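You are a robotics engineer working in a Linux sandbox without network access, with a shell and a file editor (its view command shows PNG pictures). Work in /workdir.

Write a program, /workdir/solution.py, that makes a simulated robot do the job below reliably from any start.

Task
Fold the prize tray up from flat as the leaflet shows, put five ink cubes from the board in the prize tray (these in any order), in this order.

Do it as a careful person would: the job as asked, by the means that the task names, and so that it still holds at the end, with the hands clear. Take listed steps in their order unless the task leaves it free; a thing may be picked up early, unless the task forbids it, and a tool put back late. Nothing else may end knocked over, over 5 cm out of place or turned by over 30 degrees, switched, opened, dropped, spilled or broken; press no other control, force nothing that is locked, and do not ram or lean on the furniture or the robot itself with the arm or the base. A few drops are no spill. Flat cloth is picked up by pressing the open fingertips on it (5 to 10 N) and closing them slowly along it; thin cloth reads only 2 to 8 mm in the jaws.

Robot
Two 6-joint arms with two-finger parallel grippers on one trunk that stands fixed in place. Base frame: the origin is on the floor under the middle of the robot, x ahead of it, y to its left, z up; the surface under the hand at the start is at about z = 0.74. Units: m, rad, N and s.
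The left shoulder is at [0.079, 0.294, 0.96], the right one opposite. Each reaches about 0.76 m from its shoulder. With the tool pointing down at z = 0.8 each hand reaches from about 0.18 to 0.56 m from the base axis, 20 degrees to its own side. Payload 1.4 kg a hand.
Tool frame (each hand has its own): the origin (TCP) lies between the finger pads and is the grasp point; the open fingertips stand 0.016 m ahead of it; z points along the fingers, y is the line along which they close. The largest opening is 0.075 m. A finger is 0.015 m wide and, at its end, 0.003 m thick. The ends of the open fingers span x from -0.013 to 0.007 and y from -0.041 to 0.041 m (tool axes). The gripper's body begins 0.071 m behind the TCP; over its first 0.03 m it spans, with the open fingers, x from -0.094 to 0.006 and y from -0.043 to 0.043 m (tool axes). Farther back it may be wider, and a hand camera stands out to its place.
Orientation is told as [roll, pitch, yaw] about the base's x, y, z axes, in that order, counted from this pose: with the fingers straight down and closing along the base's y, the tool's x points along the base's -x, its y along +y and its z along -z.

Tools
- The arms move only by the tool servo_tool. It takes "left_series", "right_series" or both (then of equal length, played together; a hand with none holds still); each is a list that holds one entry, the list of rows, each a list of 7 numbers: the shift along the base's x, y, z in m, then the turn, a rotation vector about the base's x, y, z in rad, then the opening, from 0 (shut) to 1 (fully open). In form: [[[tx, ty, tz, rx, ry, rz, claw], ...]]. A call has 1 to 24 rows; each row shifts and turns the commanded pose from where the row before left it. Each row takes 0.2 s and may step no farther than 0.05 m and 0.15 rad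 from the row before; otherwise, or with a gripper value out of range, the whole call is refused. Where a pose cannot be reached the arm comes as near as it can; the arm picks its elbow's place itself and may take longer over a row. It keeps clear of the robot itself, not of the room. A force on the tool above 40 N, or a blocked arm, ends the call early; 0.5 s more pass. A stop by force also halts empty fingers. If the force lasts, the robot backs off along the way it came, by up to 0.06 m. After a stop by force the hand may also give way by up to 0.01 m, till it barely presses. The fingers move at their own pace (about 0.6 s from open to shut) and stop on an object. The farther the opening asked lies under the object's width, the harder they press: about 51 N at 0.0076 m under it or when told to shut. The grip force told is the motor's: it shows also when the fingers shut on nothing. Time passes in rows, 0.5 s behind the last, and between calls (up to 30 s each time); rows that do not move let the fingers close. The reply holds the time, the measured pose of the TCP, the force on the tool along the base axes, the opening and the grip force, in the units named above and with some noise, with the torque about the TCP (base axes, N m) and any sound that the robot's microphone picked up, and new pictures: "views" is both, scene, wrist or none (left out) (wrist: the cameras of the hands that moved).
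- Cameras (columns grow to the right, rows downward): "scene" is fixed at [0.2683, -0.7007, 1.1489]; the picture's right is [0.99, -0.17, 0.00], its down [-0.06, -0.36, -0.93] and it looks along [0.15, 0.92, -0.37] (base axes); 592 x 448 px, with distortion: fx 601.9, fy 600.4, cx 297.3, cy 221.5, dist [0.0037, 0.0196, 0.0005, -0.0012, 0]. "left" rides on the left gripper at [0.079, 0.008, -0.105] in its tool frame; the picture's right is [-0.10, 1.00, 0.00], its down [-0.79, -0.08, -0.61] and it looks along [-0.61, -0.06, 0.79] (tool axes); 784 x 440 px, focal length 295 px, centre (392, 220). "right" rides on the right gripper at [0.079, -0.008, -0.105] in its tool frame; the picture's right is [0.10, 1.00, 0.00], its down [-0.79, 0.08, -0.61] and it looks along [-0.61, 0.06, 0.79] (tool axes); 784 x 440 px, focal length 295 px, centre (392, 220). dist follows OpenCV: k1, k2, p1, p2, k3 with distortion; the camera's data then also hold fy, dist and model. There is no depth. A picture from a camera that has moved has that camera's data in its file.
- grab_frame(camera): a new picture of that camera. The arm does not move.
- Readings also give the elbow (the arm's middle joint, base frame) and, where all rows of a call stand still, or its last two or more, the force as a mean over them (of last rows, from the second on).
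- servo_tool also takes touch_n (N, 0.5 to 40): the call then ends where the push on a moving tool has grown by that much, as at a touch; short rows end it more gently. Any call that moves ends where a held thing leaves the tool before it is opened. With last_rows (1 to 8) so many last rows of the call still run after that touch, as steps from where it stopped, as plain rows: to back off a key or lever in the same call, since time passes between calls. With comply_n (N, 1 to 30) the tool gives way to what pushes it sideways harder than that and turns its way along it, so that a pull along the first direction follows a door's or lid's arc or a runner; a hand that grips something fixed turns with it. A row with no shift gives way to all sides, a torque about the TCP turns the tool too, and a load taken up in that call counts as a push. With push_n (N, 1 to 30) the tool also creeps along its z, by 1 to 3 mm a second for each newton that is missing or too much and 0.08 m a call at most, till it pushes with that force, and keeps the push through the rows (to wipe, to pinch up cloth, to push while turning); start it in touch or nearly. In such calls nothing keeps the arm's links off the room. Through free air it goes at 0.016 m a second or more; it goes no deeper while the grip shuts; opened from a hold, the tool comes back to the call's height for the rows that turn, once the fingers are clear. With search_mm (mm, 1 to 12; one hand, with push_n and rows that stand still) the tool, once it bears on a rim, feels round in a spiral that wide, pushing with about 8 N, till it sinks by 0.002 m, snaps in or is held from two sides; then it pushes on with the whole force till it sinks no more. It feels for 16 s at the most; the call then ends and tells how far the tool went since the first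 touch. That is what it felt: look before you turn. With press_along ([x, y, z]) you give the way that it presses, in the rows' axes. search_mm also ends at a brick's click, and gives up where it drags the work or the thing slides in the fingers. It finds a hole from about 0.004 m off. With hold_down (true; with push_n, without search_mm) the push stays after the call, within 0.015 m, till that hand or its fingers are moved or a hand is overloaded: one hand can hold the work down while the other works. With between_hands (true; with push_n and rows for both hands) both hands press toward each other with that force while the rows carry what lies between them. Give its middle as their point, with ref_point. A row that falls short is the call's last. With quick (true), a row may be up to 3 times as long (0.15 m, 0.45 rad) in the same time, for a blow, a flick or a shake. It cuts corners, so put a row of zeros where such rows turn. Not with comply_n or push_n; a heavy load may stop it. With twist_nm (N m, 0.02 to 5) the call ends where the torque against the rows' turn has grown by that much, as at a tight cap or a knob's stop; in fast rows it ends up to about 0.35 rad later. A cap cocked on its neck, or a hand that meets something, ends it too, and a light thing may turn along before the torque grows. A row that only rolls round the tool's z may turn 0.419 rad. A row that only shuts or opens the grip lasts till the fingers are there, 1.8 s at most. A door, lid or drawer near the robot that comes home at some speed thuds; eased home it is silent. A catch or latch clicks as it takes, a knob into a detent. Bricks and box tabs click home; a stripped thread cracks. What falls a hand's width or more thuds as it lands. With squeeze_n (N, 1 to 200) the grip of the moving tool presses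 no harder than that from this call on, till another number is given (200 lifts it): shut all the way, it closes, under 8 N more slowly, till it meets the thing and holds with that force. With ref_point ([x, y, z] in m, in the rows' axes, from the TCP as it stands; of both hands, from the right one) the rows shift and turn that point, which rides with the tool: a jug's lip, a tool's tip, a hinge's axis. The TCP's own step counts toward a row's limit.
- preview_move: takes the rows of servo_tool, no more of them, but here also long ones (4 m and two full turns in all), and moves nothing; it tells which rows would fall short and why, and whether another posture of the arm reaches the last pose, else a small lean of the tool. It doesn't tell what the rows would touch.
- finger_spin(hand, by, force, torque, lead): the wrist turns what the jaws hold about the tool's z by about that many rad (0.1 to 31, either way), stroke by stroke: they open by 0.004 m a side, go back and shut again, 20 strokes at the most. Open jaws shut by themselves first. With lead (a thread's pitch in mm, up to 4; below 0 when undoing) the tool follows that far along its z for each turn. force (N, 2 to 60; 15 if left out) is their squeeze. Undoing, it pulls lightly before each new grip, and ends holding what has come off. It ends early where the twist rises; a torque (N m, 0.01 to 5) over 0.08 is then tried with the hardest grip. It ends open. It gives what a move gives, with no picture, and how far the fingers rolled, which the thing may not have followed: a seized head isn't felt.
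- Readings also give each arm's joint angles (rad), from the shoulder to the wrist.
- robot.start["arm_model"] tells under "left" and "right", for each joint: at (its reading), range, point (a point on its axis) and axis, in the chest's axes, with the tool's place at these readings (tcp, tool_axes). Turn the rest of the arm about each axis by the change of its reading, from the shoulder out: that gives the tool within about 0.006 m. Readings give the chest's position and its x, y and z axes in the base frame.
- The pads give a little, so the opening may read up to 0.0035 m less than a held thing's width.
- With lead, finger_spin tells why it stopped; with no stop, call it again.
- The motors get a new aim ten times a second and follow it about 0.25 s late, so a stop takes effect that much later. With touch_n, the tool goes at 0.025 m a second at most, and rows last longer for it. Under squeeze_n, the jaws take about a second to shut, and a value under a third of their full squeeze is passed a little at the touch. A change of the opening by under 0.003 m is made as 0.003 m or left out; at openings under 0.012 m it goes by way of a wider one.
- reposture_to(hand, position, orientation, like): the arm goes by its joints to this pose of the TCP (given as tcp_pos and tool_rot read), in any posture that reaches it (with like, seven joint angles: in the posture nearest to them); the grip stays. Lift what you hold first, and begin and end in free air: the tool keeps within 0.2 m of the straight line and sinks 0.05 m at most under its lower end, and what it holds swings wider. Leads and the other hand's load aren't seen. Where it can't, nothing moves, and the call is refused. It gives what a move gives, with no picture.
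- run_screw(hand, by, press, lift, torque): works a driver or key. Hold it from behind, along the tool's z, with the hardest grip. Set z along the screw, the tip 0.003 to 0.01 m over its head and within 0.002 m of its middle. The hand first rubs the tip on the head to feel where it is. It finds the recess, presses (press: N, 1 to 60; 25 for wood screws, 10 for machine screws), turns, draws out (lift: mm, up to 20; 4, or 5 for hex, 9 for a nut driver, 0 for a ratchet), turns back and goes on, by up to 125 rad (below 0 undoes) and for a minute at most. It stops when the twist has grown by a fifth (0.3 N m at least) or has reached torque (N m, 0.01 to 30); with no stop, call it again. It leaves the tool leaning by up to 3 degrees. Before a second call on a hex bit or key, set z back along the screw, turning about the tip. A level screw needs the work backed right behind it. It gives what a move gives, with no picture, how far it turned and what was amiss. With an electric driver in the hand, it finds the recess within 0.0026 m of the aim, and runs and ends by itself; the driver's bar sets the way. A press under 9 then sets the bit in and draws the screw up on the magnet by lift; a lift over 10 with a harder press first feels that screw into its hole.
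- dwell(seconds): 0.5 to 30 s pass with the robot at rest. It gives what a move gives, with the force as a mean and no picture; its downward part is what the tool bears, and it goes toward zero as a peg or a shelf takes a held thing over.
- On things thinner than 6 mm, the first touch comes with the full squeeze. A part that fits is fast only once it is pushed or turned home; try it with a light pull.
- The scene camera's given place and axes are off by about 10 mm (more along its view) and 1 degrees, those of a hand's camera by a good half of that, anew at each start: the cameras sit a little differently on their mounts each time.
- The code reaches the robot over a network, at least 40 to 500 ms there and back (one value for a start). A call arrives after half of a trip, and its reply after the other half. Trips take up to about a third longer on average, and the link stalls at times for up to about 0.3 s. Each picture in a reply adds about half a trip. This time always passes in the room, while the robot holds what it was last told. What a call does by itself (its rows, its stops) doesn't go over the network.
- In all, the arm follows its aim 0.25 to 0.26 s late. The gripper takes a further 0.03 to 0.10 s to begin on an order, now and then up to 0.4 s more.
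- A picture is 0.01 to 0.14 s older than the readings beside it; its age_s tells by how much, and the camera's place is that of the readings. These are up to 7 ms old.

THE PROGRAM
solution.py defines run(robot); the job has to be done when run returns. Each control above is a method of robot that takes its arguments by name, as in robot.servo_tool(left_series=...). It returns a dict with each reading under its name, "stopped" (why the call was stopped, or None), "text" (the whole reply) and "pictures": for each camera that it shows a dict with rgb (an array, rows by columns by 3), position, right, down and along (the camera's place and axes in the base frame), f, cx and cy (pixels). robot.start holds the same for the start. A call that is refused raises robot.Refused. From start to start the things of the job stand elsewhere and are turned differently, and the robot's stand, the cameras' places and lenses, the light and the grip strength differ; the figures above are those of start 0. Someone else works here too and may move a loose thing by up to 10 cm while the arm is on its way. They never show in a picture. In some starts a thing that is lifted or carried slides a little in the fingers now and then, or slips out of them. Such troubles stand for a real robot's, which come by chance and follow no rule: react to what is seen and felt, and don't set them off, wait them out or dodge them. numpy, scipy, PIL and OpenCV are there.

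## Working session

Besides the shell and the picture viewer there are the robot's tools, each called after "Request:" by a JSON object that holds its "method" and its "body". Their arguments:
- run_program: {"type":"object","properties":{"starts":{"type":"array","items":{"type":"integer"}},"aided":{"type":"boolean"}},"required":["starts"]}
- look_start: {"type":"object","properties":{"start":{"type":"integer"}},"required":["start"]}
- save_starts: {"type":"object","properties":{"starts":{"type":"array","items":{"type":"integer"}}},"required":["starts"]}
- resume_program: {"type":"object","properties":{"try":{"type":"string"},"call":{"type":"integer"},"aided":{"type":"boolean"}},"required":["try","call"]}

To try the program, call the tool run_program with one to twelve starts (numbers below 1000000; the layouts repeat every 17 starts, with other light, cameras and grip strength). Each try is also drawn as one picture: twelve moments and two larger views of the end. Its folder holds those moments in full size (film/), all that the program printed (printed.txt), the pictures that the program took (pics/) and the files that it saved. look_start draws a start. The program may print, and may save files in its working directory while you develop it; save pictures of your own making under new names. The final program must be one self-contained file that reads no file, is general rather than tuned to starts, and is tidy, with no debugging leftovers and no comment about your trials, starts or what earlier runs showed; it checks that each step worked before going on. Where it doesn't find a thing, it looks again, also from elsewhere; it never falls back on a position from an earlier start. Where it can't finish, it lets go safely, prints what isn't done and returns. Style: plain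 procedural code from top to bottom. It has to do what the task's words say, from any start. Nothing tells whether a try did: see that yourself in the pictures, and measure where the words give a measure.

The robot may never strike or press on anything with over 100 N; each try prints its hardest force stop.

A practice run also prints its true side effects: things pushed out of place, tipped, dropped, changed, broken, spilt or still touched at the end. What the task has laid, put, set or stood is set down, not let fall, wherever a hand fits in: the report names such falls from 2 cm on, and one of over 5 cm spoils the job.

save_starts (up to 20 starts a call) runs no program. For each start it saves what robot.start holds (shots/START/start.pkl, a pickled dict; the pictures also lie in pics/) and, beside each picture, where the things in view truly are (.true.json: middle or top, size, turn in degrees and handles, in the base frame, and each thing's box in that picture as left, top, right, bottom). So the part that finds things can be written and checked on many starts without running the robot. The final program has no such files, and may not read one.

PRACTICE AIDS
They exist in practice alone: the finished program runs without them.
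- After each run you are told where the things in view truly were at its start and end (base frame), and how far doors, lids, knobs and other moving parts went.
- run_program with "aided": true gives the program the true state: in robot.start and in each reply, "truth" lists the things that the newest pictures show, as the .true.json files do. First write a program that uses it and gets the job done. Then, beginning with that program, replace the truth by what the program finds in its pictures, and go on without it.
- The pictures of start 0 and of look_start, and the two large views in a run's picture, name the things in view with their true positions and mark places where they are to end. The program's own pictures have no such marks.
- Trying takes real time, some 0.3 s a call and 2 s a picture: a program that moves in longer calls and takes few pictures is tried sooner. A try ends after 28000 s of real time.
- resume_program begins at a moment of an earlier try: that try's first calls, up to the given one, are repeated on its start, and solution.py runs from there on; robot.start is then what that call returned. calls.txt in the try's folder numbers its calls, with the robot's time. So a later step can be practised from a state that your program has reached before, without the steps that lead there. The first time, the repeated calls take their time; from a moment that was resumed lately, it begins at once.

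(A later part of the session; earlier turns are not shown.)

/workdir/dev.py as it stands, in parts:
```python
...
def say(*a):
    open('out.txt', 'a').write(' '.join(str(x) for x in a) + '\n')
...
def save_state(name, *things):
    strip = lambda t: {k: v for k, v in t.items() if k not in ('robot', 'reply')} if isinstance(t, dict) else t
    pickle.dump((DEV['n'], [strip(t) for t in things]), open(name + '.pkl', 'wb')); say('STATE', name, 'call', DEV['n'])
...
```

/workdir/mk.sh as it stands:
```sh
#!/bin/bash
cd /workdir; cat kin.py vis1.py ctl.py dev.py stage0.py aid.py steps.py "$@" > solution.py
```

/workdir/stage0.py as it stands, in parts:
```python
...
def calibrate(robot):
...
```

```bash
cd /workdir && cat steps.py aid.py stage0.py
```

```text
UP = np.array([0.0, 0.0, 1.0])
TCP = np.zeros(3)
CARD = 0.0018
WALL_HINGE, WALL = 0.0633, 0.044
END_HINGE, TOP_HINGE, INNER = 0.0958, 0.1423, 0.0452
OPEN = 0.074
sin = lambda a: np.sin(np.radians(a))
cos = lambda a: np.cos(np.radians(a))


def facing(direction):
    """Axes of an upright tool whose camera side is turned away from the direction."""
    return ori(np.degrees(np.arctan2(direction[1], direction[0])))


def pinch_pose(pinch, roll, width):
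    """Place and axes of the tool when its inner fingertip stands on the pinch's spot."""
    R = rv(np.cross(pinch['out'], UP) * np.radians(roll)) @ pinch['upright']
    return pinch['spot'] + UP * 0.003 * max(0, sin(roll)) - R @ pin_tip(pinch, width), R


def pin_tip(pinch, width):
    return np.array([0, -np.sign(pinch['upright'][:, 1] @ pinch['out']) * width / 2, 0.016])


def pinch_state(hand, pinch):
    R = pose(hand)[1]
    return np.degrees(logr(R @ pinch['upright'].T) @ np.cross(pinch['out'], UP)), hand['width']


def plan_pinch(hand, hinge, out, inset, most, aside=0.0):
    """The way round for the hand that can roll farthest about the pinning finger."""
    best = None
    for s in (1, -1):
        pinch = dict(spot=hinge - out * inset + UP * CARD - s * aside * np.cross(UP, out), out=out, upright=facing(s * np.cross(UP, out)), top=-1, hinge=hinge)
        for roll in range(0, most + 1, 2):
            if margin(hand, *pinch_pose(pinch, roll, 0.065), TCP) < 0.07:
                break
            pinch['top'] = roll
        pinch['score'] = pinch['top'] - 12 * np.linalg.norm(logr(pinch['upright'] @ pose(hand)[1].T)) / np.pi
        if best is None or pinch['score'] > best['score']:
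            best = pinch
    return best


def land(hand, pinch, roll, press, height=0.06, width=OPEN):
    p, R = pinch_pose(pinch, roll, width)
    now = pose(hand, TCP)[0]
    glide(hand, [(np.r_[now[:2], max(now[2], p[2] + height)],), (p + UP * height, R, width), ()], TCP, free=True, turn=0.14, squeeze_n=200)
    place(hand, p + UP * 0.006, R, width, TCP, tries=2)
    ok = glide(hand, [(p,), (None, None, None, -press * UP)], TCP, step=0.005)
    pinch['spot'][:2] = pose(hand, pin_tip(pinch, hand['width']))[0][:2]
    return ok


def leave(hand, pinch, height=0.06, width=OPEN):
    roll, now = pinch_state(hand, pinch)
    hand['opening'] = now
    way = [(*pinch_pose(pinch, roll, now), now, -8 * UP)] + [(*pinch_pose(pinch, roll, w), w) for w in np.linspace(now, width, int(abs(width - now) / 0.01) + 2)[1:]]
    p, R = pinch_pose(pinch, roll, width)
    glide(hand, way + [(p, R, width, 0 * UP), (p + UP * height, pinch_pose(pinch, roll / 2, width)[1])], TCP, squeeze_n=200)


def lift_flap(hand, pinch, length, rest, through):
    """One finger pins the card, the other holds the flap's edge; rolling the hand about the pin bends the flap up."""
    reach, height = length * cos(rest), length * sin(rest)
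    if not land(hand, pinch, -2, 20):
        return 0
    inset = (pinch['hinge'] - pinch['spot']) @ pinch['out']
    hand['opening'] = inset + reach - 0.014
    if not glide(hand, [pinch_pose(pinch, -1.5, inset + reach), ()], TCP, squeeze_n=17, tag='closed'):
        return 0
    inset = hand['width'] - reach
    pinch['spot'][:2] = pose(hand, pin_tip(pinch, hand['width']))[0][:2]
    angles = np.arange(rest, 125)
    span = np.hypot(inset + length * cos(angles), length * sin(angles))
    rolls = np.degrees(np.arctan2(length * sin(angles), inset + length * cos(angles)) - np.arcsin(height / span))
    widths = np.sqrt(span ** 2 - height ** 2)
    top = min(pinch['top'], np.interp(60, angles - rolls, rolls))
    hand['opening'] = np.interp(top, rolls, widths) - 0.012
    glide(hand, [pinch_pose(pinch, r, np.interp(r, rolls, widths)) for r in np.linspace(0, top, int(top / 7) + 2)[1:]], TCP, turn=0.14,
          tag='rolled %d w%.1f' % (top, 1000 * np.interp(top, rolls, widths)))
    return np.interp(top, rolls, angles)


def fold_flap(hand, pinch, peak, radius=0.031):
    """With the flap's edge free to slide on the pad, the jaws close and the outer fingertip bends the flap to the peak angle."""
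    if not land(hand, pinch, 0, 22):
        return
    inset = (pinch['hinge'] - pinch['spot']) @ pinch['out']
    way = [(*pinch_pose(pinch, 2, 0.068), 0.068)]
    for angle in np.arange(peak, 79, -12)[::-1]:
        rise = np.degrees(np.arctan2(radius * sin(angle) - CARD * cos(angle), inset + radius * cos(angle) + CARD * sin(angle)))
        roll = min(pinch['top'], rise)
        width = min(0.066, (inset * sin(angle) + CARD) / sin(angle - roll))
        way.append((*pinch_pose(pinch, roll, width), width))
    glide(hand, way + [()], TCP, squeeze_n=25, turn=0.07, tag='folded %d in%.1f w%.1f roll%.1f' % (peak, inset * 1000, width * 1000, roll))
    say('   roll %.1f' % pinch_state(hand, pinch)[0], 'inset %.1f' % (1000 * (pinch['hinge'] - pose(hand, pin_tip(pinch, hand['width']))[0]) @ pinch['out']))  # DEV


def raise_wall(hand, tray, side):
    peak = 155
    for _ in range(14):
        rest = max(0, tray['wall'][side])
        if rest > 79 or peak > 165:
            return rest > 78
        out = side * tray['T'][:, 0]
        hinge = tray['c'] + out * WALL_HINGE
        pinch = plan_pinch(hand, hinge, out, min(0.047, 0.0695 - WALL * cos(rest) - 0.002 * (rest > 5)), 36)
        if rest < 45:
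            lift_flap(hand, pinch, WALL, rest, False)
        elif rest < 65:
            fold_flap(hand, pinch, 140, 0.026)
        else:
            fold_flap(hand, pinch, peak)
            peak += 8
        leave(hand, pinch)
        look(hand, tray)
        say('== wall', tr())  # DEV
    return False


def swung(pinch, turn):
    """The same pinch, turned about the pinning finger."""
    R = rv(UP * np.radians(turn))
    return dict(pinch, out=R @ pinch['out'], upright=R @ pinch['upright'])


def upright_for(hand, spot, direction):
    """Of the two upright tool postures that close along the direction, the one farther from the joint limits."""
    return max((facing(s * np.cross(UP, direction)) for s in (1, -1)), key=lambda R: margin(hand, spot, R))


def turn_ear(hand, tray, side, end):
    """One finger pins the floor; the other swings round from outside and draws the ear in."""
    u, v = end * tray['T'][:, 1], side * tray['T'][:, 0]
    sense = np.cross(u, v)[2]
    spot = tray['c'] + 0.074 * u + 0.016 * v + UP * CARD
    square = dict(spot=spot, out=u, upright=upright_for(hand, spot, u))
    pinch = swung(square, 60 * sense)
    if land(hand, pinch, 10, 12):
        way = [(*pinch_pose(swung(square, a * sense), 10, w), w) for a, w in ((50, OPEN), (40, OPEN), (30, 0.07), (20, 0.064), (10, 0.054), (2, 0.044), (0, 0.034), (0, 0.024), (0, 0.014))]
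        glide(hand, way + [()], TCP, squeeze_n=12, tag='ear turned')
        pinch = square
    leave(hand, pinch)


def crease_ear(hand, tray, side, end, peak):
    """One finger pins the end flap; opening the jaws, the back of the other pushes the ear past square."""
    u, v = end * tray['T'][:, 1], side * tray['T'][:, 0]
    upright = upright_for(hand, tray['c'] + 0.11 * u + 0.03 * v, u)
    straight = upright[:, 0] @ v > 0
    pinch = dict(spot=tray['c'] + 0.143 * u + (0.043 if straight else 0.02) * v + UP * CARD, out=-u, upright=upright)
    if land(hand, pinch, 8, 14, width=0.014):
        glide(hand, [(*pinch_pose(pinch, 8, w), w) for w in np.linspace(0.014, OPEN, 8)[1:]] + [()], TCP, tag='ear creased')
    leave(hand, pinch, width=0.03)


def fold_ear(hand, tray, side, end):
    for _ in range(4):
        rest = tray['ear'][side, end]
        if rest > 76:
            return True
        if rest < 42:
            turn_ear(hand, tray, side, end)
        else:
            crease_ear(hand, tray, side, end, 155)
        look(hand, tray)
        say('== ear', tr())  # DEV
    return False


def end_profile(angles):
    """Outward distance from the floor's hinge and height of the outer wall's top, the inner wall's top and its edge."""
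    total = np.cumsum(angles)
    return np.cumsum(np.array([0.0441, 0.0048, 0.0428])[:, None] * np.c_[cos(total), sin(total)], axis=0)


def tuck(hand, tray, end):
    out = end * tray['T'][:, 1]
    hinge = tray['c'] + out * END_HINGE + UP * CARD / 2
    upright = upright_for(hand, hinge + UP * 0.03, out)
    hinge = hinge + upright[:, 0] * 0.01
    pinch = dict(out=out, upright=upright)
    angles = tray['end'][end]
    total = sum(angles)
    start = end_profile(angles)[1] + 0.03 * np.array([cos(total), sin(total)])
    def finger(s, h, width):
        return hinge + out * s + UP * h - upright @ pin_tip(pinch, width), upright, width
    glide(hand, [(np.r_[pose(hand, TCP)[0][:2], 0.85],), finger(start[0] + 0.008, 0.10, OPEN)], TCP, free=True, squeeze_n=200)
    place(hand, *finger(start[0] + 0.008, start[1] + 0.008, OPEN), TCP, tries=2, tag='over')
    for s, h, w in ((start[0] - 0.008, start[1] - 0.004, OPEN), (-0.012, 0.051, OPEN), (-0.024, 0.045, 0.07), (-0.03, 0.036, 0.064), (-0.029, 0.026, 0.05), (-0.022, 0.018, 0.036), (-0.012, 0.012, 0.02), (-0.006, 0.01, 0)):
        glide(hand, [finger(s, h, w), ()], TCP, step=0.004, tag='tuck', views='both')
    glide(hand, [(None, None, 0.03), (), (pose(hand, TCP)[0] + UP * 0.07,)], TCP, tag='away')


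def fold_end(hand, tray, end):
    peak = 148
    for _ in range(16):
        outer, curl = max(0, tray['end'][end][0]), max(0, sum(tray['end'][end][1:]))
        out = end * tray['T'][:, 1]
        if curl < 74 and outer < 10 and peak < 170:
            pinch = plan_pinch(hand, tray['c'] + out * TOP_HINGE, out, min(0.032, 0.0695 - INNER * cos(curl) - 0.002 * (curl > 5)), 28, 0.008)
            if curl < 45:
                lift_flap(hand, pinch, INNER, curl, False)
            else:
                fold_flap(hand, pinch, peak)
                peak += 8
        elif outer < 44:
            pinch = plan_pinch(hand, tray['c'] + out * END_HINGE, out, 0.068 - end_profile(tray['end'][end])[:, 0].max(), 44, 0.012)
            lift_flap(hand, pinch, 0.048, outer, False)
        else:
            return True
        leave(hand, pinch)
        look(hand, tray)
        say('== end', tr())  # DEV
    return False
def truth_look(hand, tray, views='wrist'):
    if views:
        log(hand, hand['robot'].grab_frame(camera=hand['name']), '', TIP, None)
        log(hand, hand['robot'].grab_frame(camera='scene'), '', TIP, None)
    K = DEV['known']; t = K['prize tray']
    a = lambda n: K.get('prize tray ' + n, {}).get('now', 0.0)
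    tray.update(c=np.array(t['centre'][:2] + [0.74]), T=rv([0, 0, np.radians(t['yaw'] - 90)]),
                wall={-1: a('back wall'), 1: a('front wall')},
                ear={(sx, sy): a('%s %s ear' % (ny, nx)) for sx, nx in ((-1, 'back'), (1, 'front')) for sy, ny in ((-1, 'left'), (1, 'right'))},
                end={sy: [a(ny + ' outer wall'), a(ny + ' wall top'), a(ny + ' inner wall')] for sy, ny in ((-1, 'left'), (1, 'right'))})
    DEV['tray'] = (tray['c'], tray['T'])
    return tray
look = truth_look
def tray_point(tray, x, y, z): return tray[0] + tray[1] @ np.array([x, y, z]) / 1000
def sight_flat(hand, pic, tray, search):
    c, Rc = camera(hand); c0, T = tray
    c, Rc = T.T @ (c - c0), T.T @ Rc
    if search:
        s, x, y, yaw = flat_search(pic, c, Rc, -0.05, 0.05, -0.05, 0.05, range(-9, 10, 3))
        Y = rv([0, 0, np.radians(yaw)]); c, Rc = Y.T @ (c - [x, y, 0]), Y.T @ Rc
    c, Rc, n, med, cov = flat_fit(pic, c, Rc)
    if n < 60: say('bad sight', n); return
    TT = np.kron(np.eye(2), T); cov = TT @ cov @ TT.T + np.diag([0.0006 ** 2] * 3 + [0.003 ** 2] * 3)
    hand['sightings'].append((hand['q'].copy(), c0 + T @ c, T @ Rc, np.linalg.inv(np.linalg.cholesky(cov))))
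    e = camera(hand)[0] - (c0 + T @ c)
    r = recalibrate(hand)
    say('sight', hand['name'], n, 'pred err', (e * 1000).round(1), 'rms', np.sqrt(np.mean(r ** 2)).round(2))
def calibrate(robot):
    L, R = make_hand(robot, 'left'), make_hand(robot, 'right')
    DEV['truth'] = robot.start['truth']
    t = [t for t in DEV['truth'] if t['name'] == 'prize tray'][0]
    tray = (np.array(t['centre'][:2] + [0.74]), rv([0, 0, np.radians((t['yaw'] + 180) % 180) - np.pi / 2])); DEV['tray'] = tray
    for h in (L, R):
        h['mount'] = calibrate_mount(h['name'], robot.start['pictures'][h['name']], h['width'])[:2]
    glide(R, [([0.3, -0.3, 0.93], ori(0))], free=True)
    for h, poses in ((L, [(0, 0, 150, 0, -10, 0), (-30, 0, 70, 0, 10, 20), (-30, 20, 70, -30, 0, -25), (0, 60, 70, -90, 0, 0), (-20, 110, 60, -90, 25, 20), (20, -30, 60, -80, -15, -25), (-20, -40, 70, 60, 0, 0)]),
                     (R, [(-40, -120, 120, 45, 10, 0), (-30, -90, 70, 90, 25, 0), (-60, -100, 60, 10, 10, 30), (-20, -110, 60, 70, 10, -20), (-40, -40, 60, 60, 30, 0), (-60, -130, 60, 100, 0, 20)])):
        for i, (x, y, z, *o) in enumerate(poses):
            p = tray_point(tray, x, y, z)
            if margin(h, p, ori(*o)) < 0.05: say('skip', i); continue
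            glide(h, [(p, ori(*o), 0.0), ()], free=True)
            sight_flat(h, snap(h), tray, len(h['sightings']) < 2)
        glide(h, [(pose(h)[0] + [0, 0, 0.05],), ([0.3, 0.3 if h is L else -0.25, 0.92], ori(0))], free=True)
    return L, R, tray
def relocate_flat(hand, tray):
    pic = snap(hand)
    cw, Rw = camera(hand); c0, T = tray
    c, Rc = T.T @ (cw - c0), T.T @ Rw
    s, x, y, yaw = flat_search(pic, c, Rc, -0.04, 0.04, -0.04, 0.04, range(-12, 13, 3))
    Y = rv([0, 0, np.radians(yaw)]); c, Rc = Y.T @ (c - [x, y, 0]), Y.T @ Rc
    c, Rc, n, med, cov = flat_fit(pic, c, Rc)
    T = rv([0, 0, logr(Rw @ Rc.T)[2]]); tip = c + Rc @ (Rw.T @ (pose(hand)[0] - cw)); c0 = pose(hand)[0] - T @ tip
    say('reloc', n, (c0 * 1000).round(1), np.degrees(logr(Rw @ Rc.T)).round(1))
    c0[2] = TABLE_Z
    DEV['tray'] = (c0, T)
    return c0, T
def truth_tray():
    t = DEV['known']['prize tray']
    DEV['tray'] = (np.array(t['centre'][:2] + [0.74]), rv([0, 0, np.radians((t['yaw'] + 180) % 180) - np.pi / 2]))
    return DEV['tray']
def angle(name):
    return DEV['known']['prize tray ' + name]['now']
```

```bash
cd /workdir && cat vis1.py && cat e8.py
```

```text
import numpy as np, cv2
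from scipy.ndimage import map_coordinates
MOUNT = {'left': (np.array([0.079, 0.008, -0.105]), np.array([[-0.0976, 0.9952, 0], [-0.7871, -0.0772, -0.612], [-0.609, -0.0597, 0.7909]]).T),
         'right': (np.array([0.079, -0.008, -0.105]), np.array([[0.0976, 0.9952, 0], [-0.7871, 0.0772, -0.612], [-0.609, 0.0597, 0.7909]]).T)}
def project(pic, Pc):
    z = np.maximum(Pc[..., 2:], 1e-3)
    return Pc[..., :2] / z * pic['f'] + [pic['cx'] - 0.5, pic['cy'] - 0.5]
def sample(img, uv):
    return cv2.remap(img, uv[..., 0].astype(np.float32), uv[..., 1].astype(np.float32), cv2.INTER_LINEAR, borderMode=cv2.BORDER_REPLICATE)
def along(poly, step, trim=0.0):
    """points, tangents along an open polyline"""
    P = []; T = []
    for a, b in zip(poly[:-1], poly[1:]):
        L = np.linalg.norm(b - a); n = max(1, int((L - 2 * trim) / step))
        for i in range(n):
            P.append(a + (b - a) / L * (trim + (i + 0.5) / n * (L - 2 * trim))); T.append((b - a) / L)
    return np.array(P), np.array(T)
def find_edges(feat, uv, nrm, reach):
    """offset along nrm of the strongest rise of feat, and its strength"""
    s = np.arange(-reach - 2, reach + 2.01, 0.5)
    prof = sample(feat, uv[:, None] + s[None, :, None] * nrm[:, None])
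    g = prof[:, 4:] - prof[:, :-4]; s = s[2:-2]
    k = np.argmax(g[:, 1:-1] * (1 - 0.3 * (s[1:-1] / (reach + 1)) ** 2), 1) + 1; i = np.arange(len(k))
    a, b, c = g[i, k - 1], g[i, k], g[i, k + 1]
    d = np.clip(0.5 * (a - c) / np.minimum(a - 2 * b + c, -1e-6), -1, 1)
    return s[k] + 0.5 * d, b
def solve(resid, x, sigma, x0, scale=1.0, iters=3):
    for it in range(iters):
        r = resid(x); Jm = np.stack([(resid(x + np.eye(len(x))[i] * sigma[i] * 1e-3) - r) / 1e-3 for i in range(len(x))], 1)
        w = 1 / (1 + (r / scale) ** 2)
        H = Jm.T @ (Jm * w[:, None]) + np.eye(len(x))
        x = x - sigma * np.linalg.solve(H, Jm.T @ (w * r) + (x - x0) / sigma)
    return x, resid(x), H
FINGER = np.array([[-45, 0, -39.5], [-7.35, 0, 16], [6, 0, 16], [6, 2.5, 16], [6, 7.07, -10.6], [8.7, 18.3, -45]]) / 1000
def calibrate_mount(h, pic, width):
    P = []; T = []
    for s in (-1, 1):
        po = (FINGER + [0, width / 2, 0]) * [1, s, 1]
        for a, b, n in zip(po[:-1], po[1:], (12, 3, 2, 6, 12)):
            for i in range(n):
                k = (i + 0.5) / n
                P.append(a + (b - a) * (0.2 + 0.6 * k if n < 7 else 0.05 + 0.9 * k)); T.append((b - a) * s / np.linalg.norm(b - a))
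    P = np.array(P); T = np.array(T)
    f = np.log(cv2.GaussianBlur(pic['rgb'].max(2).astype(np.float32), (0, 0), 0.7) + 15)
    see = lambda x, Q: project(pic, (Q - MOUNT[h][0] - x[:3]) @ (rv(x[3:]) @ MOUNT[h][1]))
    x = np.zeros(6); sig = np.array([.0045] * 3 + [.006] * 3)
    for reach in (28, 15, 8, 5, 3, 2, 2):
        uv = see(x, P); t = see(x, P + T * 1e-4) - uv; t /= np.linalg.norm(t, axis=1)[:, None]
        n = np.c_[t[:, 1], -t[:, 0]]
        d, st = find_edges(f, uv, n, reach); ok = st > 0.2; tg = uv + d[:, None] * n
        x, r, H = solve(lambda x: ((see(x, P) - tg) * n).sum(1)[ok] / 0.5, x, sig, np.zeros(6), scale=max(1, reach / 2))
    return MOUNT[h][0] + x[:3], rv(x[3:]) @ MOUNT[h][1], np.sum(np.abs(r) < 1.5) / len(P)
def tealness(pic):
    im = cv2.GaussianBlur(pic['rgb'].astype(np.float32), (0, 0), 0.7)
    return (np.minimum(im[..., 1], im[..., 2] * 1.1) - im[..., 0]) / (im[..., 1] + im[..., 0] + 20), im.max(2)
QUARTER = np.array([[0, 187.5], [58, 187.5], [61, 140], [64.5, 140], [65.3, 149], [69, 153.3], [90, 153.3], [103.3, 128], [105.7, 94.5], [107.2, 94.5], [107.2, 0]]) / 1000
OUTLINE = np.vstack([QUARTER[1:-1], QUARTER[-2:0:-1] * [1, -1], QUARTER[1:-1] * [-1, -1], QUARTER[-2:0:-1] * [-1, 1]])
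def flat_fit(pic, c, Rc, reaches=(14, 8, 5, 3, 2, 2)):
    """camera place c and axes Rc in the tray frame, refined on the flat blank's outline"""
    te, br = tealness(pic)
    po = np.c_[np.vstack([OUTLINE, OUTLINE[:1]]), np.full(len(OUTLINE) + 1, 0.0015)]
    P, T = along(po, 0.004, 0.001); N = np.c_[-T[:, 1], T[:, 0], 0 * T[:, 0]]
    see = lambda x, Q: project(pic, (Q - c - x[:3]) @ (rv(x[3:]) @ Rc))
    x = np.zeros(6); sig = np.array([.03] * 3 + [.1] * 3)
    for reach in reaches:
        uv = see(x, P); t = see(x, P + T * 1e-4) - uv; t /= np.linalg.norm(t, axis=1)[:, None] + 1e-12
        n = np.c_[t[:, 1], -t[:, 0]]; n *= np.sign(((see(x, P + N * 1e-4) - uv) * n).sum(1))[:, None]
        d, st = find_edges(-te, uv, n, reach); tg = uv + d[:, None] * n
        o = tg + 3 * n; i = tg - 3 * n
        ok = (st > 0.07) & (sample(te, i[None])[0] > 0.15) & (sample(te, o[None])[0] < 0.13) & (sample(br, o[None])[0] > 0.8 * sample(br, i[None])[0])
        ok &= (uv > 4).all(1) & (uv < [779, 435]).all(1)
        x, r, H = solve(lambda x: ((see(x, P) - tg) * n).sum(1)[ok] / 0.5, x, sig, np.zeros(6), scale=max(1, reach / 2))
    return c + x[:3], rv(x[3:]) @ Rc, int(np.sum(np.abs(r) < 2)), np.median(np.abs(r)) * 0.5, np.linalg.inv(H) * np.outer(sig, sig)
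def flat_search(pic, c, Rc, x0=0.1, x1=0.7, y0=-0.25, y1=0.6, yaws=range(-90, 90, 4)):
    """blank's (x, y, yaw) in the frame of c, Rc with the table at z = 0"""
    te, br = tealness(pic); res = 0.004
    X, Y = np.meshgrid(np.arange(x0 - 0.2, x1 + 0.2, res), np.arange(y0 - 0.2, y1 + 0.2, res), indexing='ij')
    Pc = (np.stack([X, Y, 0 * X], -1) - c) @ Rc; uv = project(pic, Pc)
    ok = (Pc[..., 2] > 0.02) & (uv > 0).all(-1) & (uv < [783, 439]).all(-1)
    t = sample(te, uv); b = sample(br, uv)
    m = np.where(t > 0.17, 1.0, np.where(b > 80, -1.0, 0.0)).astype(np.float32) * ok
    best = (-1e9,)
    for yaw in yaws:
        Q = OUTLINE @ rv([0, 0, np.radians(yaw)])[:2, :2].T / res + 52
        k = np.zeros((105, 105), np.uint8); cv2.fillPoly(k, [(Q[:, ::-1] * 16).round().astype(np.int32)], 1, shift=4)
        k = 2.0 * k - cv2.dilate(k, np.ones((9, 9), np.uint8))
        s = cv2.matchTemplate(m, k.astype(np.float32), cv2.TM_CCORR)
        i, j = np.unravel_index(np.argmax(s), s.shape)
        if s[i, j] > best[0]: best = (s[i, j], X[i + 52, 0], Y[0, j + 52], yaw)
    return best
def cam_axes(pic): return np.array([pic['right'], pic['down'], pic['along']], float).T
def ortho(R):
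    U, _, V = np.linalg.svd(R); return U @ V
def hold_floor(hand, tray, end, press=15):
    out = end * tray['T'][:, 1]
    spot = tray['c'] - 0.055 * out + UP * CARD
    leans = [rv(np.cross(out, UP) * np.radians(a)) @ facing(s * np.cross(UP, out)) for a in (28, 36, 20) for s in (1, -1)]
    R = next(R for R in leans if margin(hand, spot, R) > 0.1 and margin(hand, spot + UP * 0.07, R) > 0.05)
    glide(hand, [(spot + UP * 0.09, R, 0.0), ()], free=True, squeeze_n=200)
    place(hand, spot + UP * 0.008, R, tries=2)
    return glide(hand, [(spot,), (None, None, None, -press * UP)], step=0.005, tag='hold')


def end_point(outer, total, depth):
    """Outward distance and height of a point of the inner wall, so deep from its crease."""
    top = outer + max(0, total - outer - 105)
    return np.array([[cos(a), sin(a)] for a in (outer, top, total)]).T @ [0.0441, 0.0048, depth] + [0, CARD / 2]


def erect(hand, tray, end):
    out = end * tray['T'][:, 1]
    hinge = tray['c'] + out * END_HINGE
    upright = upright_for(hand, hinge + UP * 0.03, out)
    def tips(outer, top, total, width, depth=0.022):
        s, h = np.array([[cos(a), sin(a)] for a in (outer, top, total)]).T @ [0.0441, 0.0048, depth]
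        return hinge + out * s + UP * (h + CARD / 2), rv(np.cross(out, UP) * np.radians(total - 90)) @ upright, width
    outer, top, total = np.cumsum(tray['end'][end])
    start = tips(outer, top, total, 0.03)
    glide(hand, [(start[0] + UP * 0.05, *start[1:])], free=True, squeeze_n=200)
    place(hand, *start, tries=2, tag='start')
    glide(hand, [(None, None, 0.0), ()], squeeze_n=30, tag='gripped')
    for outer, top, total in ((30, 62, 102), (55, 80, 105), (70, 90, 108), (80, 95, 110)):
        glide(hand, [tips(outer, top, total, 0.0), ()], step=0.005, follow=True, tag='raised %d %d' % (outer, total))
    glide(hand, [tips(45, 75, 110, 0.0), ()], free=True, tag='back')
    glide(hand, [(None, None, 0.05), ()], squeeze_n=200)
    glide(hand, [(pose(hand)[0] - pose(hand)[1][:, 2] * 0.03,), (pose(hand)[0] + UP * 0.06, upright)], tag='away')


def tuck(hand, tray, end):
    out = end * tray['T'][:, 1]
    hinge = tray['c'] + out * END_HINGE
    upright = upright_for(hand, hinge + UP * 0.03, out)
    pinch = dict(out=out, upright=upright)
    def outer_tip(s, h, lean, width):
        R = rv(np.cross(UP, out) * np.radians(lean)) @ upright
        return hinge + out * s / 1000 + UP * h / 1000 - R @ (pin_tip(pinch, width / 1000) * [1, -1, 1]), R, width / 1000
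    glide(hand, [outer_tip(75, 70, 30, 32)], TCP, free=True)
    place(hand, *outer_tip(70, 34, 30, 32), TCP, tries=2, tag='start')
    for k in ((42, 34, 30, 32), (24, 35, 30, 32), (10, 35, 28, 32), (7, 33, 10, 30), (6, 26, 0, 24), (4, 20, 0, 15), (3, 17, 0, 9), (1, 10, 0, 0), (1, 4, 0, 0)):
        glide(hand, [outer_tip(*k), ()], TCP, step=0.006, follow=True, tag='tuck %d %d' % k[:2], squeeze_n=20)
        tip = pose(hand, pin_tip(pinch, hand['width']) * [1, -1, 1])[0] - hinge
        say('    tip %.0f %.0f' % (tip @ out * 1000, tip[2] * 1000), [k for k in hand['reply'] if 'sou' in k or 'mic' in k])
    glide(hand, [(None, None, 0.03), ()], TCP, free=True, squeeze_n=200)
    glide(hand, [(pose(hand, TCP)[0] + UP * 0.07,)], TCP, tag='away')


def crease_top(hand, tray, end):
    out = end * tray['T'][:, 1]
    hinge = tray['c'] + out * END_HINGE
    pinch = plan_pinch(hand, hinge, out, -0.028, 28, 0.008)
    land(hand, pinch, 1, 25, width=0.055)
    w = 0.0505 - (pinch['spot'] - hinge) @ out
    say('pin s', (pinch['spot'] - hinge) @ out)
    glide(hand, [(*pinch_pose(pinch, 1, k), k) for k in np.linspace(0.055, w + 0.004, 5)[1:]] + [()], TCP, squeeze_n=16, tag='near')
    hand['opening'] = 0.003
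    glide(hand, [pinch_pose(pinch, 1, w), ()], TCP, tag='squeezed', views='both')
    for r, dw in ((9, 0.004), (16, 0.008), (22, 0.01), (28, 0.011)):
        glide(hand, [pinch_pose(pinch, r, w - dw), ()], TCP, tag='rolled %d' % r)
    return pinch


def exp(robot):
    L, R, tray = resume(robot, '/workdir/runs/044_start3/erect.pkl', 454)
    DEV['tray'] = tray['c'], tray['T']
    out = tray['T'][:, 1]; hinge = tray['c'] + out * END_HINGE
    upright = upright_for(L, hinge + UP * 0.03, out)
    def tips(s, h, width, lean=0, down=0):
        return hinge + out * s + UP * h, rv(np.cross(out, UP) * np.radians(lean)) @ upright, width, -down * UP
    for sq, lean in ((9, 0), (14, 0), (11, -5), (11, 6)):
        glide(L, [tips(-0.003, 0.034, 0.013, lean), ()], free=True, squeeze_n=200, tag='up')
        glide(L, [tips(-0.003, 0.034, 0.013, lean), ()], free=True, tag='up')
        glide(L, [tips(-0.003, 0.03, 0.0, lean, 0), (), (), ()], tag='shut %d %d' % (sq, lean), squeeze_n=sq)
        glide(L, [tips(-0.003, 0.024, 0.0, lean, 1.4 * sq), ()], tag='a')
        glide(L, [tips(-0.003, 0.012, 0.0, lean, 1.7 * sq), ()], tag='b', views='both')
        say([l for l in L['reply']['text'].split('\n') if 'left' not in l and 'right' not in l and 'chest' not in l], L['reply']['left_grip_force'])
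        glide(L, [(None, None, None, 0 * UP)])
    glide(L, [(None, None, 0.03), ()], TCP, free=True, squeeze_n=200)
    glide(L, [(pose(L, TCP)[0] + UP * 0.07,)], TCP, tag='away')
    look(L, tray); say(tr())
```

```bash
cd /workdir; ls runs/045_start3 runs/045_start3/film; cat runs/045_start3/out.txt | cut -c1-200; nproc; free -g; cat show.py
```

```text
runs/045_start3:
calls.txt
film
film.png
out.txt
pics
pics.pkl
printed.txt
solution.py

runs/045_start3/film:
00_682s.png
01_718s.png
02_718s.png
03_730s.png
04_740s.png
05_740s.png
06_751s.png
07_751s.png
08_760s.png
09_766s.png
10_766s.png
11_766s.png
455 up l at 2,91,33 e 2,-1,-1 F -2,-0,-3 w13.2  | 286,73,88 bw:84 rbe:89 rfe:89 riw:93 row:88 rwt:64 
456 up l at 3,91,36 e 3,-1,2 F 0,1,-2 w13.2  | 286,73,88 bw:84 rbe:89 rfe:89 riw:89 row:88 rwt:62 
457 shut 9 0 l at 2,93,36 e 2,-0,6 F -0,1,4 w6.0  | 286,74,88 bw:84 rbe:90 rfe:90 riw:109 row:90 rwt:71 
458 a l at 2,93,30 e 2,1,6 F 0,0,15 w6.3  heard: click, click | 286,74,88 bw:85 rbe:90 rfe:90 riw:92 row:90 rwt:89 
459 b l at 3,94,17 e 3,1,5 F 1,-2,7 w6.3  | 286,74,88 bw:87 rbe:90 rfe:90 riw:86 row:90 rwt:94 
['time: 730.3', 'stops so far: 6, the hardest at 40 N'] 12.0
461 up l at -2,94,35 e -2,1,1 F -1,-0,-2 w13.2  | 286,74,88 bw:87 rbe:90 rfe:90 riw:86 row:89 rwt:93 
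462 up l at 2,92,34 e 2,-0,0 F 1,-1,0 w13.2  | 286,74,88 bw:87 rbe:90 rfe:90 riw:86 row:89 rwt:93 
463 shut 14 0 l at 2,93,32 e 2,-0,2 F 0,1,5 w6.3  | 286,74,88 bw:87 rbe:90 rfe:90 riw:88 row:90 rwt:93 
464 a l at 1,94,15 e 1,1,-9 F 2,-1,12 w6.3  | 286,74,88 bw:87 rbe:90 rfe:90 riw:84 row:90 rwt:96 
465 b l at 0,94,2 e 0,1,-10 F 3,-2,15 w6.0  | 286,74,88 bw:87 rbe:90 rfe:90 riw:85 row:90 rwt:96 
['time: 740.0', 'stops so far: 6, the hardest at 40 N'] 48.9
467 up l at -2,94,43 e -2,1,9 F 1,-1,-1 w12.9  | 286,74,88 bw:87 rbe:90 rfe:90 riw:85 row:89 rwt:94 
468 up l at 0,92,34 e 0,-1,-0 F -0,1,2 w12.9  | 286,74,88 bw:87 rbe:90 rfe:90 riw:85 row:89 rwt:94 
469 shut 11 -5 l at 0,92,31 e 0,-0,1 F -0,0,5 w6.6  | 286,74,88 bw:87 rbe:90 rfe:90 riw:85 row:89 rwt:94 
470 a l at 1,94,31 e 1,1,7 F 1,-1,22 w6.3  | 286,74,88 bw:87 rbe:90 rfe:90 riw:85 row:89 rwt:95 
471 b l at -3,95,28 e -3,2,16 F -1,1,33 w6.3  | 286,74,88 bw:87 rbe:90 rfe:90 riw:85 row:89 rwt:96 
['time: 750.6', 'stops so far: 6, the hardest at 40 N'] 32.4
473 up l at 1,93,15 e 1,0,-19 F -3,2,2 w11.4  | 286,74,88 bw:87 rbe:90 rfe:90 riw:85 row:89 rwt:94 
474 up l at 0,93,35 e 0,0,1 F 0,1,-3 w11.4  | 286,74,88 bw:87 rbe:90 rfe:90 riw:85 row:89 rwt:94 
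475 shut 11 6 l at 1,93,34 e 1,0,4 F 2,0,7 w6.6  | 286,74,88 bw:87 rbe:90 rfe:90 riw:86 row:91 rwt:94 
476 a l at 0,93,34 e 0,0,10 F -1,2,23 w6.6  | 286,74,88 bw:87 rbe:90 rfe:90 riw:86 row:91 rwt:94 
477 b l at -3,95,31 e -3,2,19 F -1,2,34 w6.6  | 286,74,88 bw:87 rbe:90 rfe:90 riw:86 row:91 rwt:95 
['time: 760.3', 'stops so far: 6, the hardest at 40 N'] 36.2
480 away l at -1,93,76 e 0,1,-22 F -1,0,-3 w29.7  | 286,74,88 bw:87 rbe:90 rfe:90 riw:86 row:89 rwt:93 
286,74,88 bw:87 rbe:90 rfe:90 riw:86 row:89 rwt:93 
2
               total        used        free      shared  buff/cache   available
Mem:               3           0           3           0           0           3
Swap:              0           0           0
import sys,glob,cv2,numpy as np
# show.py run cam[,cam] [first last] -> v/a.png
run=glob.glob('/workdir/runs/'+sys.argv[1]+'*')[0]; cams=sys.argv[2].split(',')
sel=[int(a) for a in sys.argv[3].split(',')] if len(sys.argv)>3 and sys.argv[3]!='all' else None
cols=int(sys.argv[4]) if len(sys.argv)>4 else 3
ims=[]
for f in sorted(glob.glob(run+'/pics/*.png')):
    n,c=f.split('/')[-1][:-4].split('_')[:2]
    if c in cams and (sel is None or int(n) in sel):
        im=cv2.imread(f); im=(255*(im/255.)**0.8).astype(np.uint8)
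        if im.shape[1]!=784: im=cv2.copyMakeBorder(im[:440],0,max(0,440-im.shape[0]),0,784-im.shape[1],0)
        cv2.putText(im,n+c,(5,20),0,0.7,(0,0,255),2); ims.append(im)
while len(ims)%cols: ims.append(ims[0]*0)
im=np.vstack([np.hstack(ims[i:i+cols]) for i in range(0,len(ims),cols)])
s=min(1,1600/im.shape[1],1600/im.shape[0])
cv2.imwrite('/workdir/v/a.png',cv2.resize(im,None,fx=s,fy=s,interpolation=cv2.INTER_AREA))
```

View /workdir/start0/pics/000_scene.png

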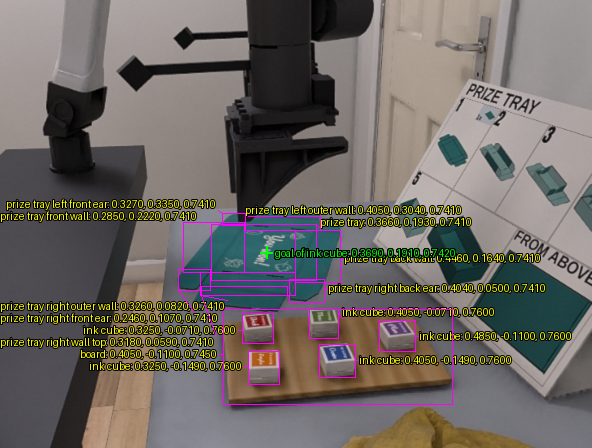

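View /workdir/start0/pics/000_left.png

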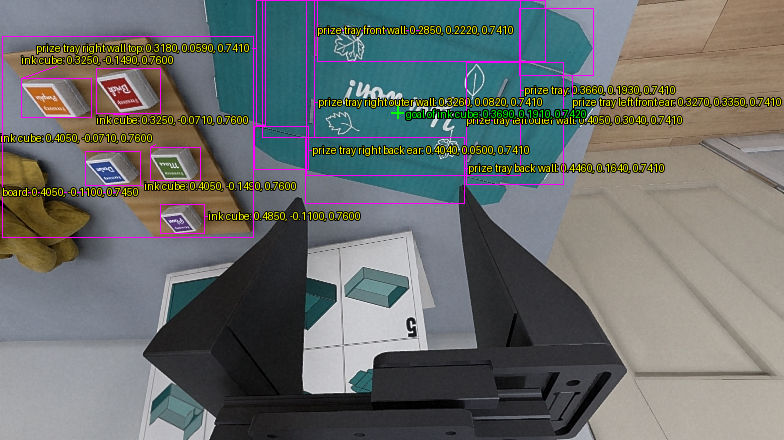

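```bash
cd /workdir && cat > e9.py <<'E'
import time
def exp(robot):
    say('t0', time.strftime('%H:%M:%S'))
    L, R, tray = calibrate(robot)
    save_state('cal', L, R, tray)
    say('t1', time.strftime('%H:%M:%S'))
E
./mk.sh e9.py
```

```text
(no output)
```

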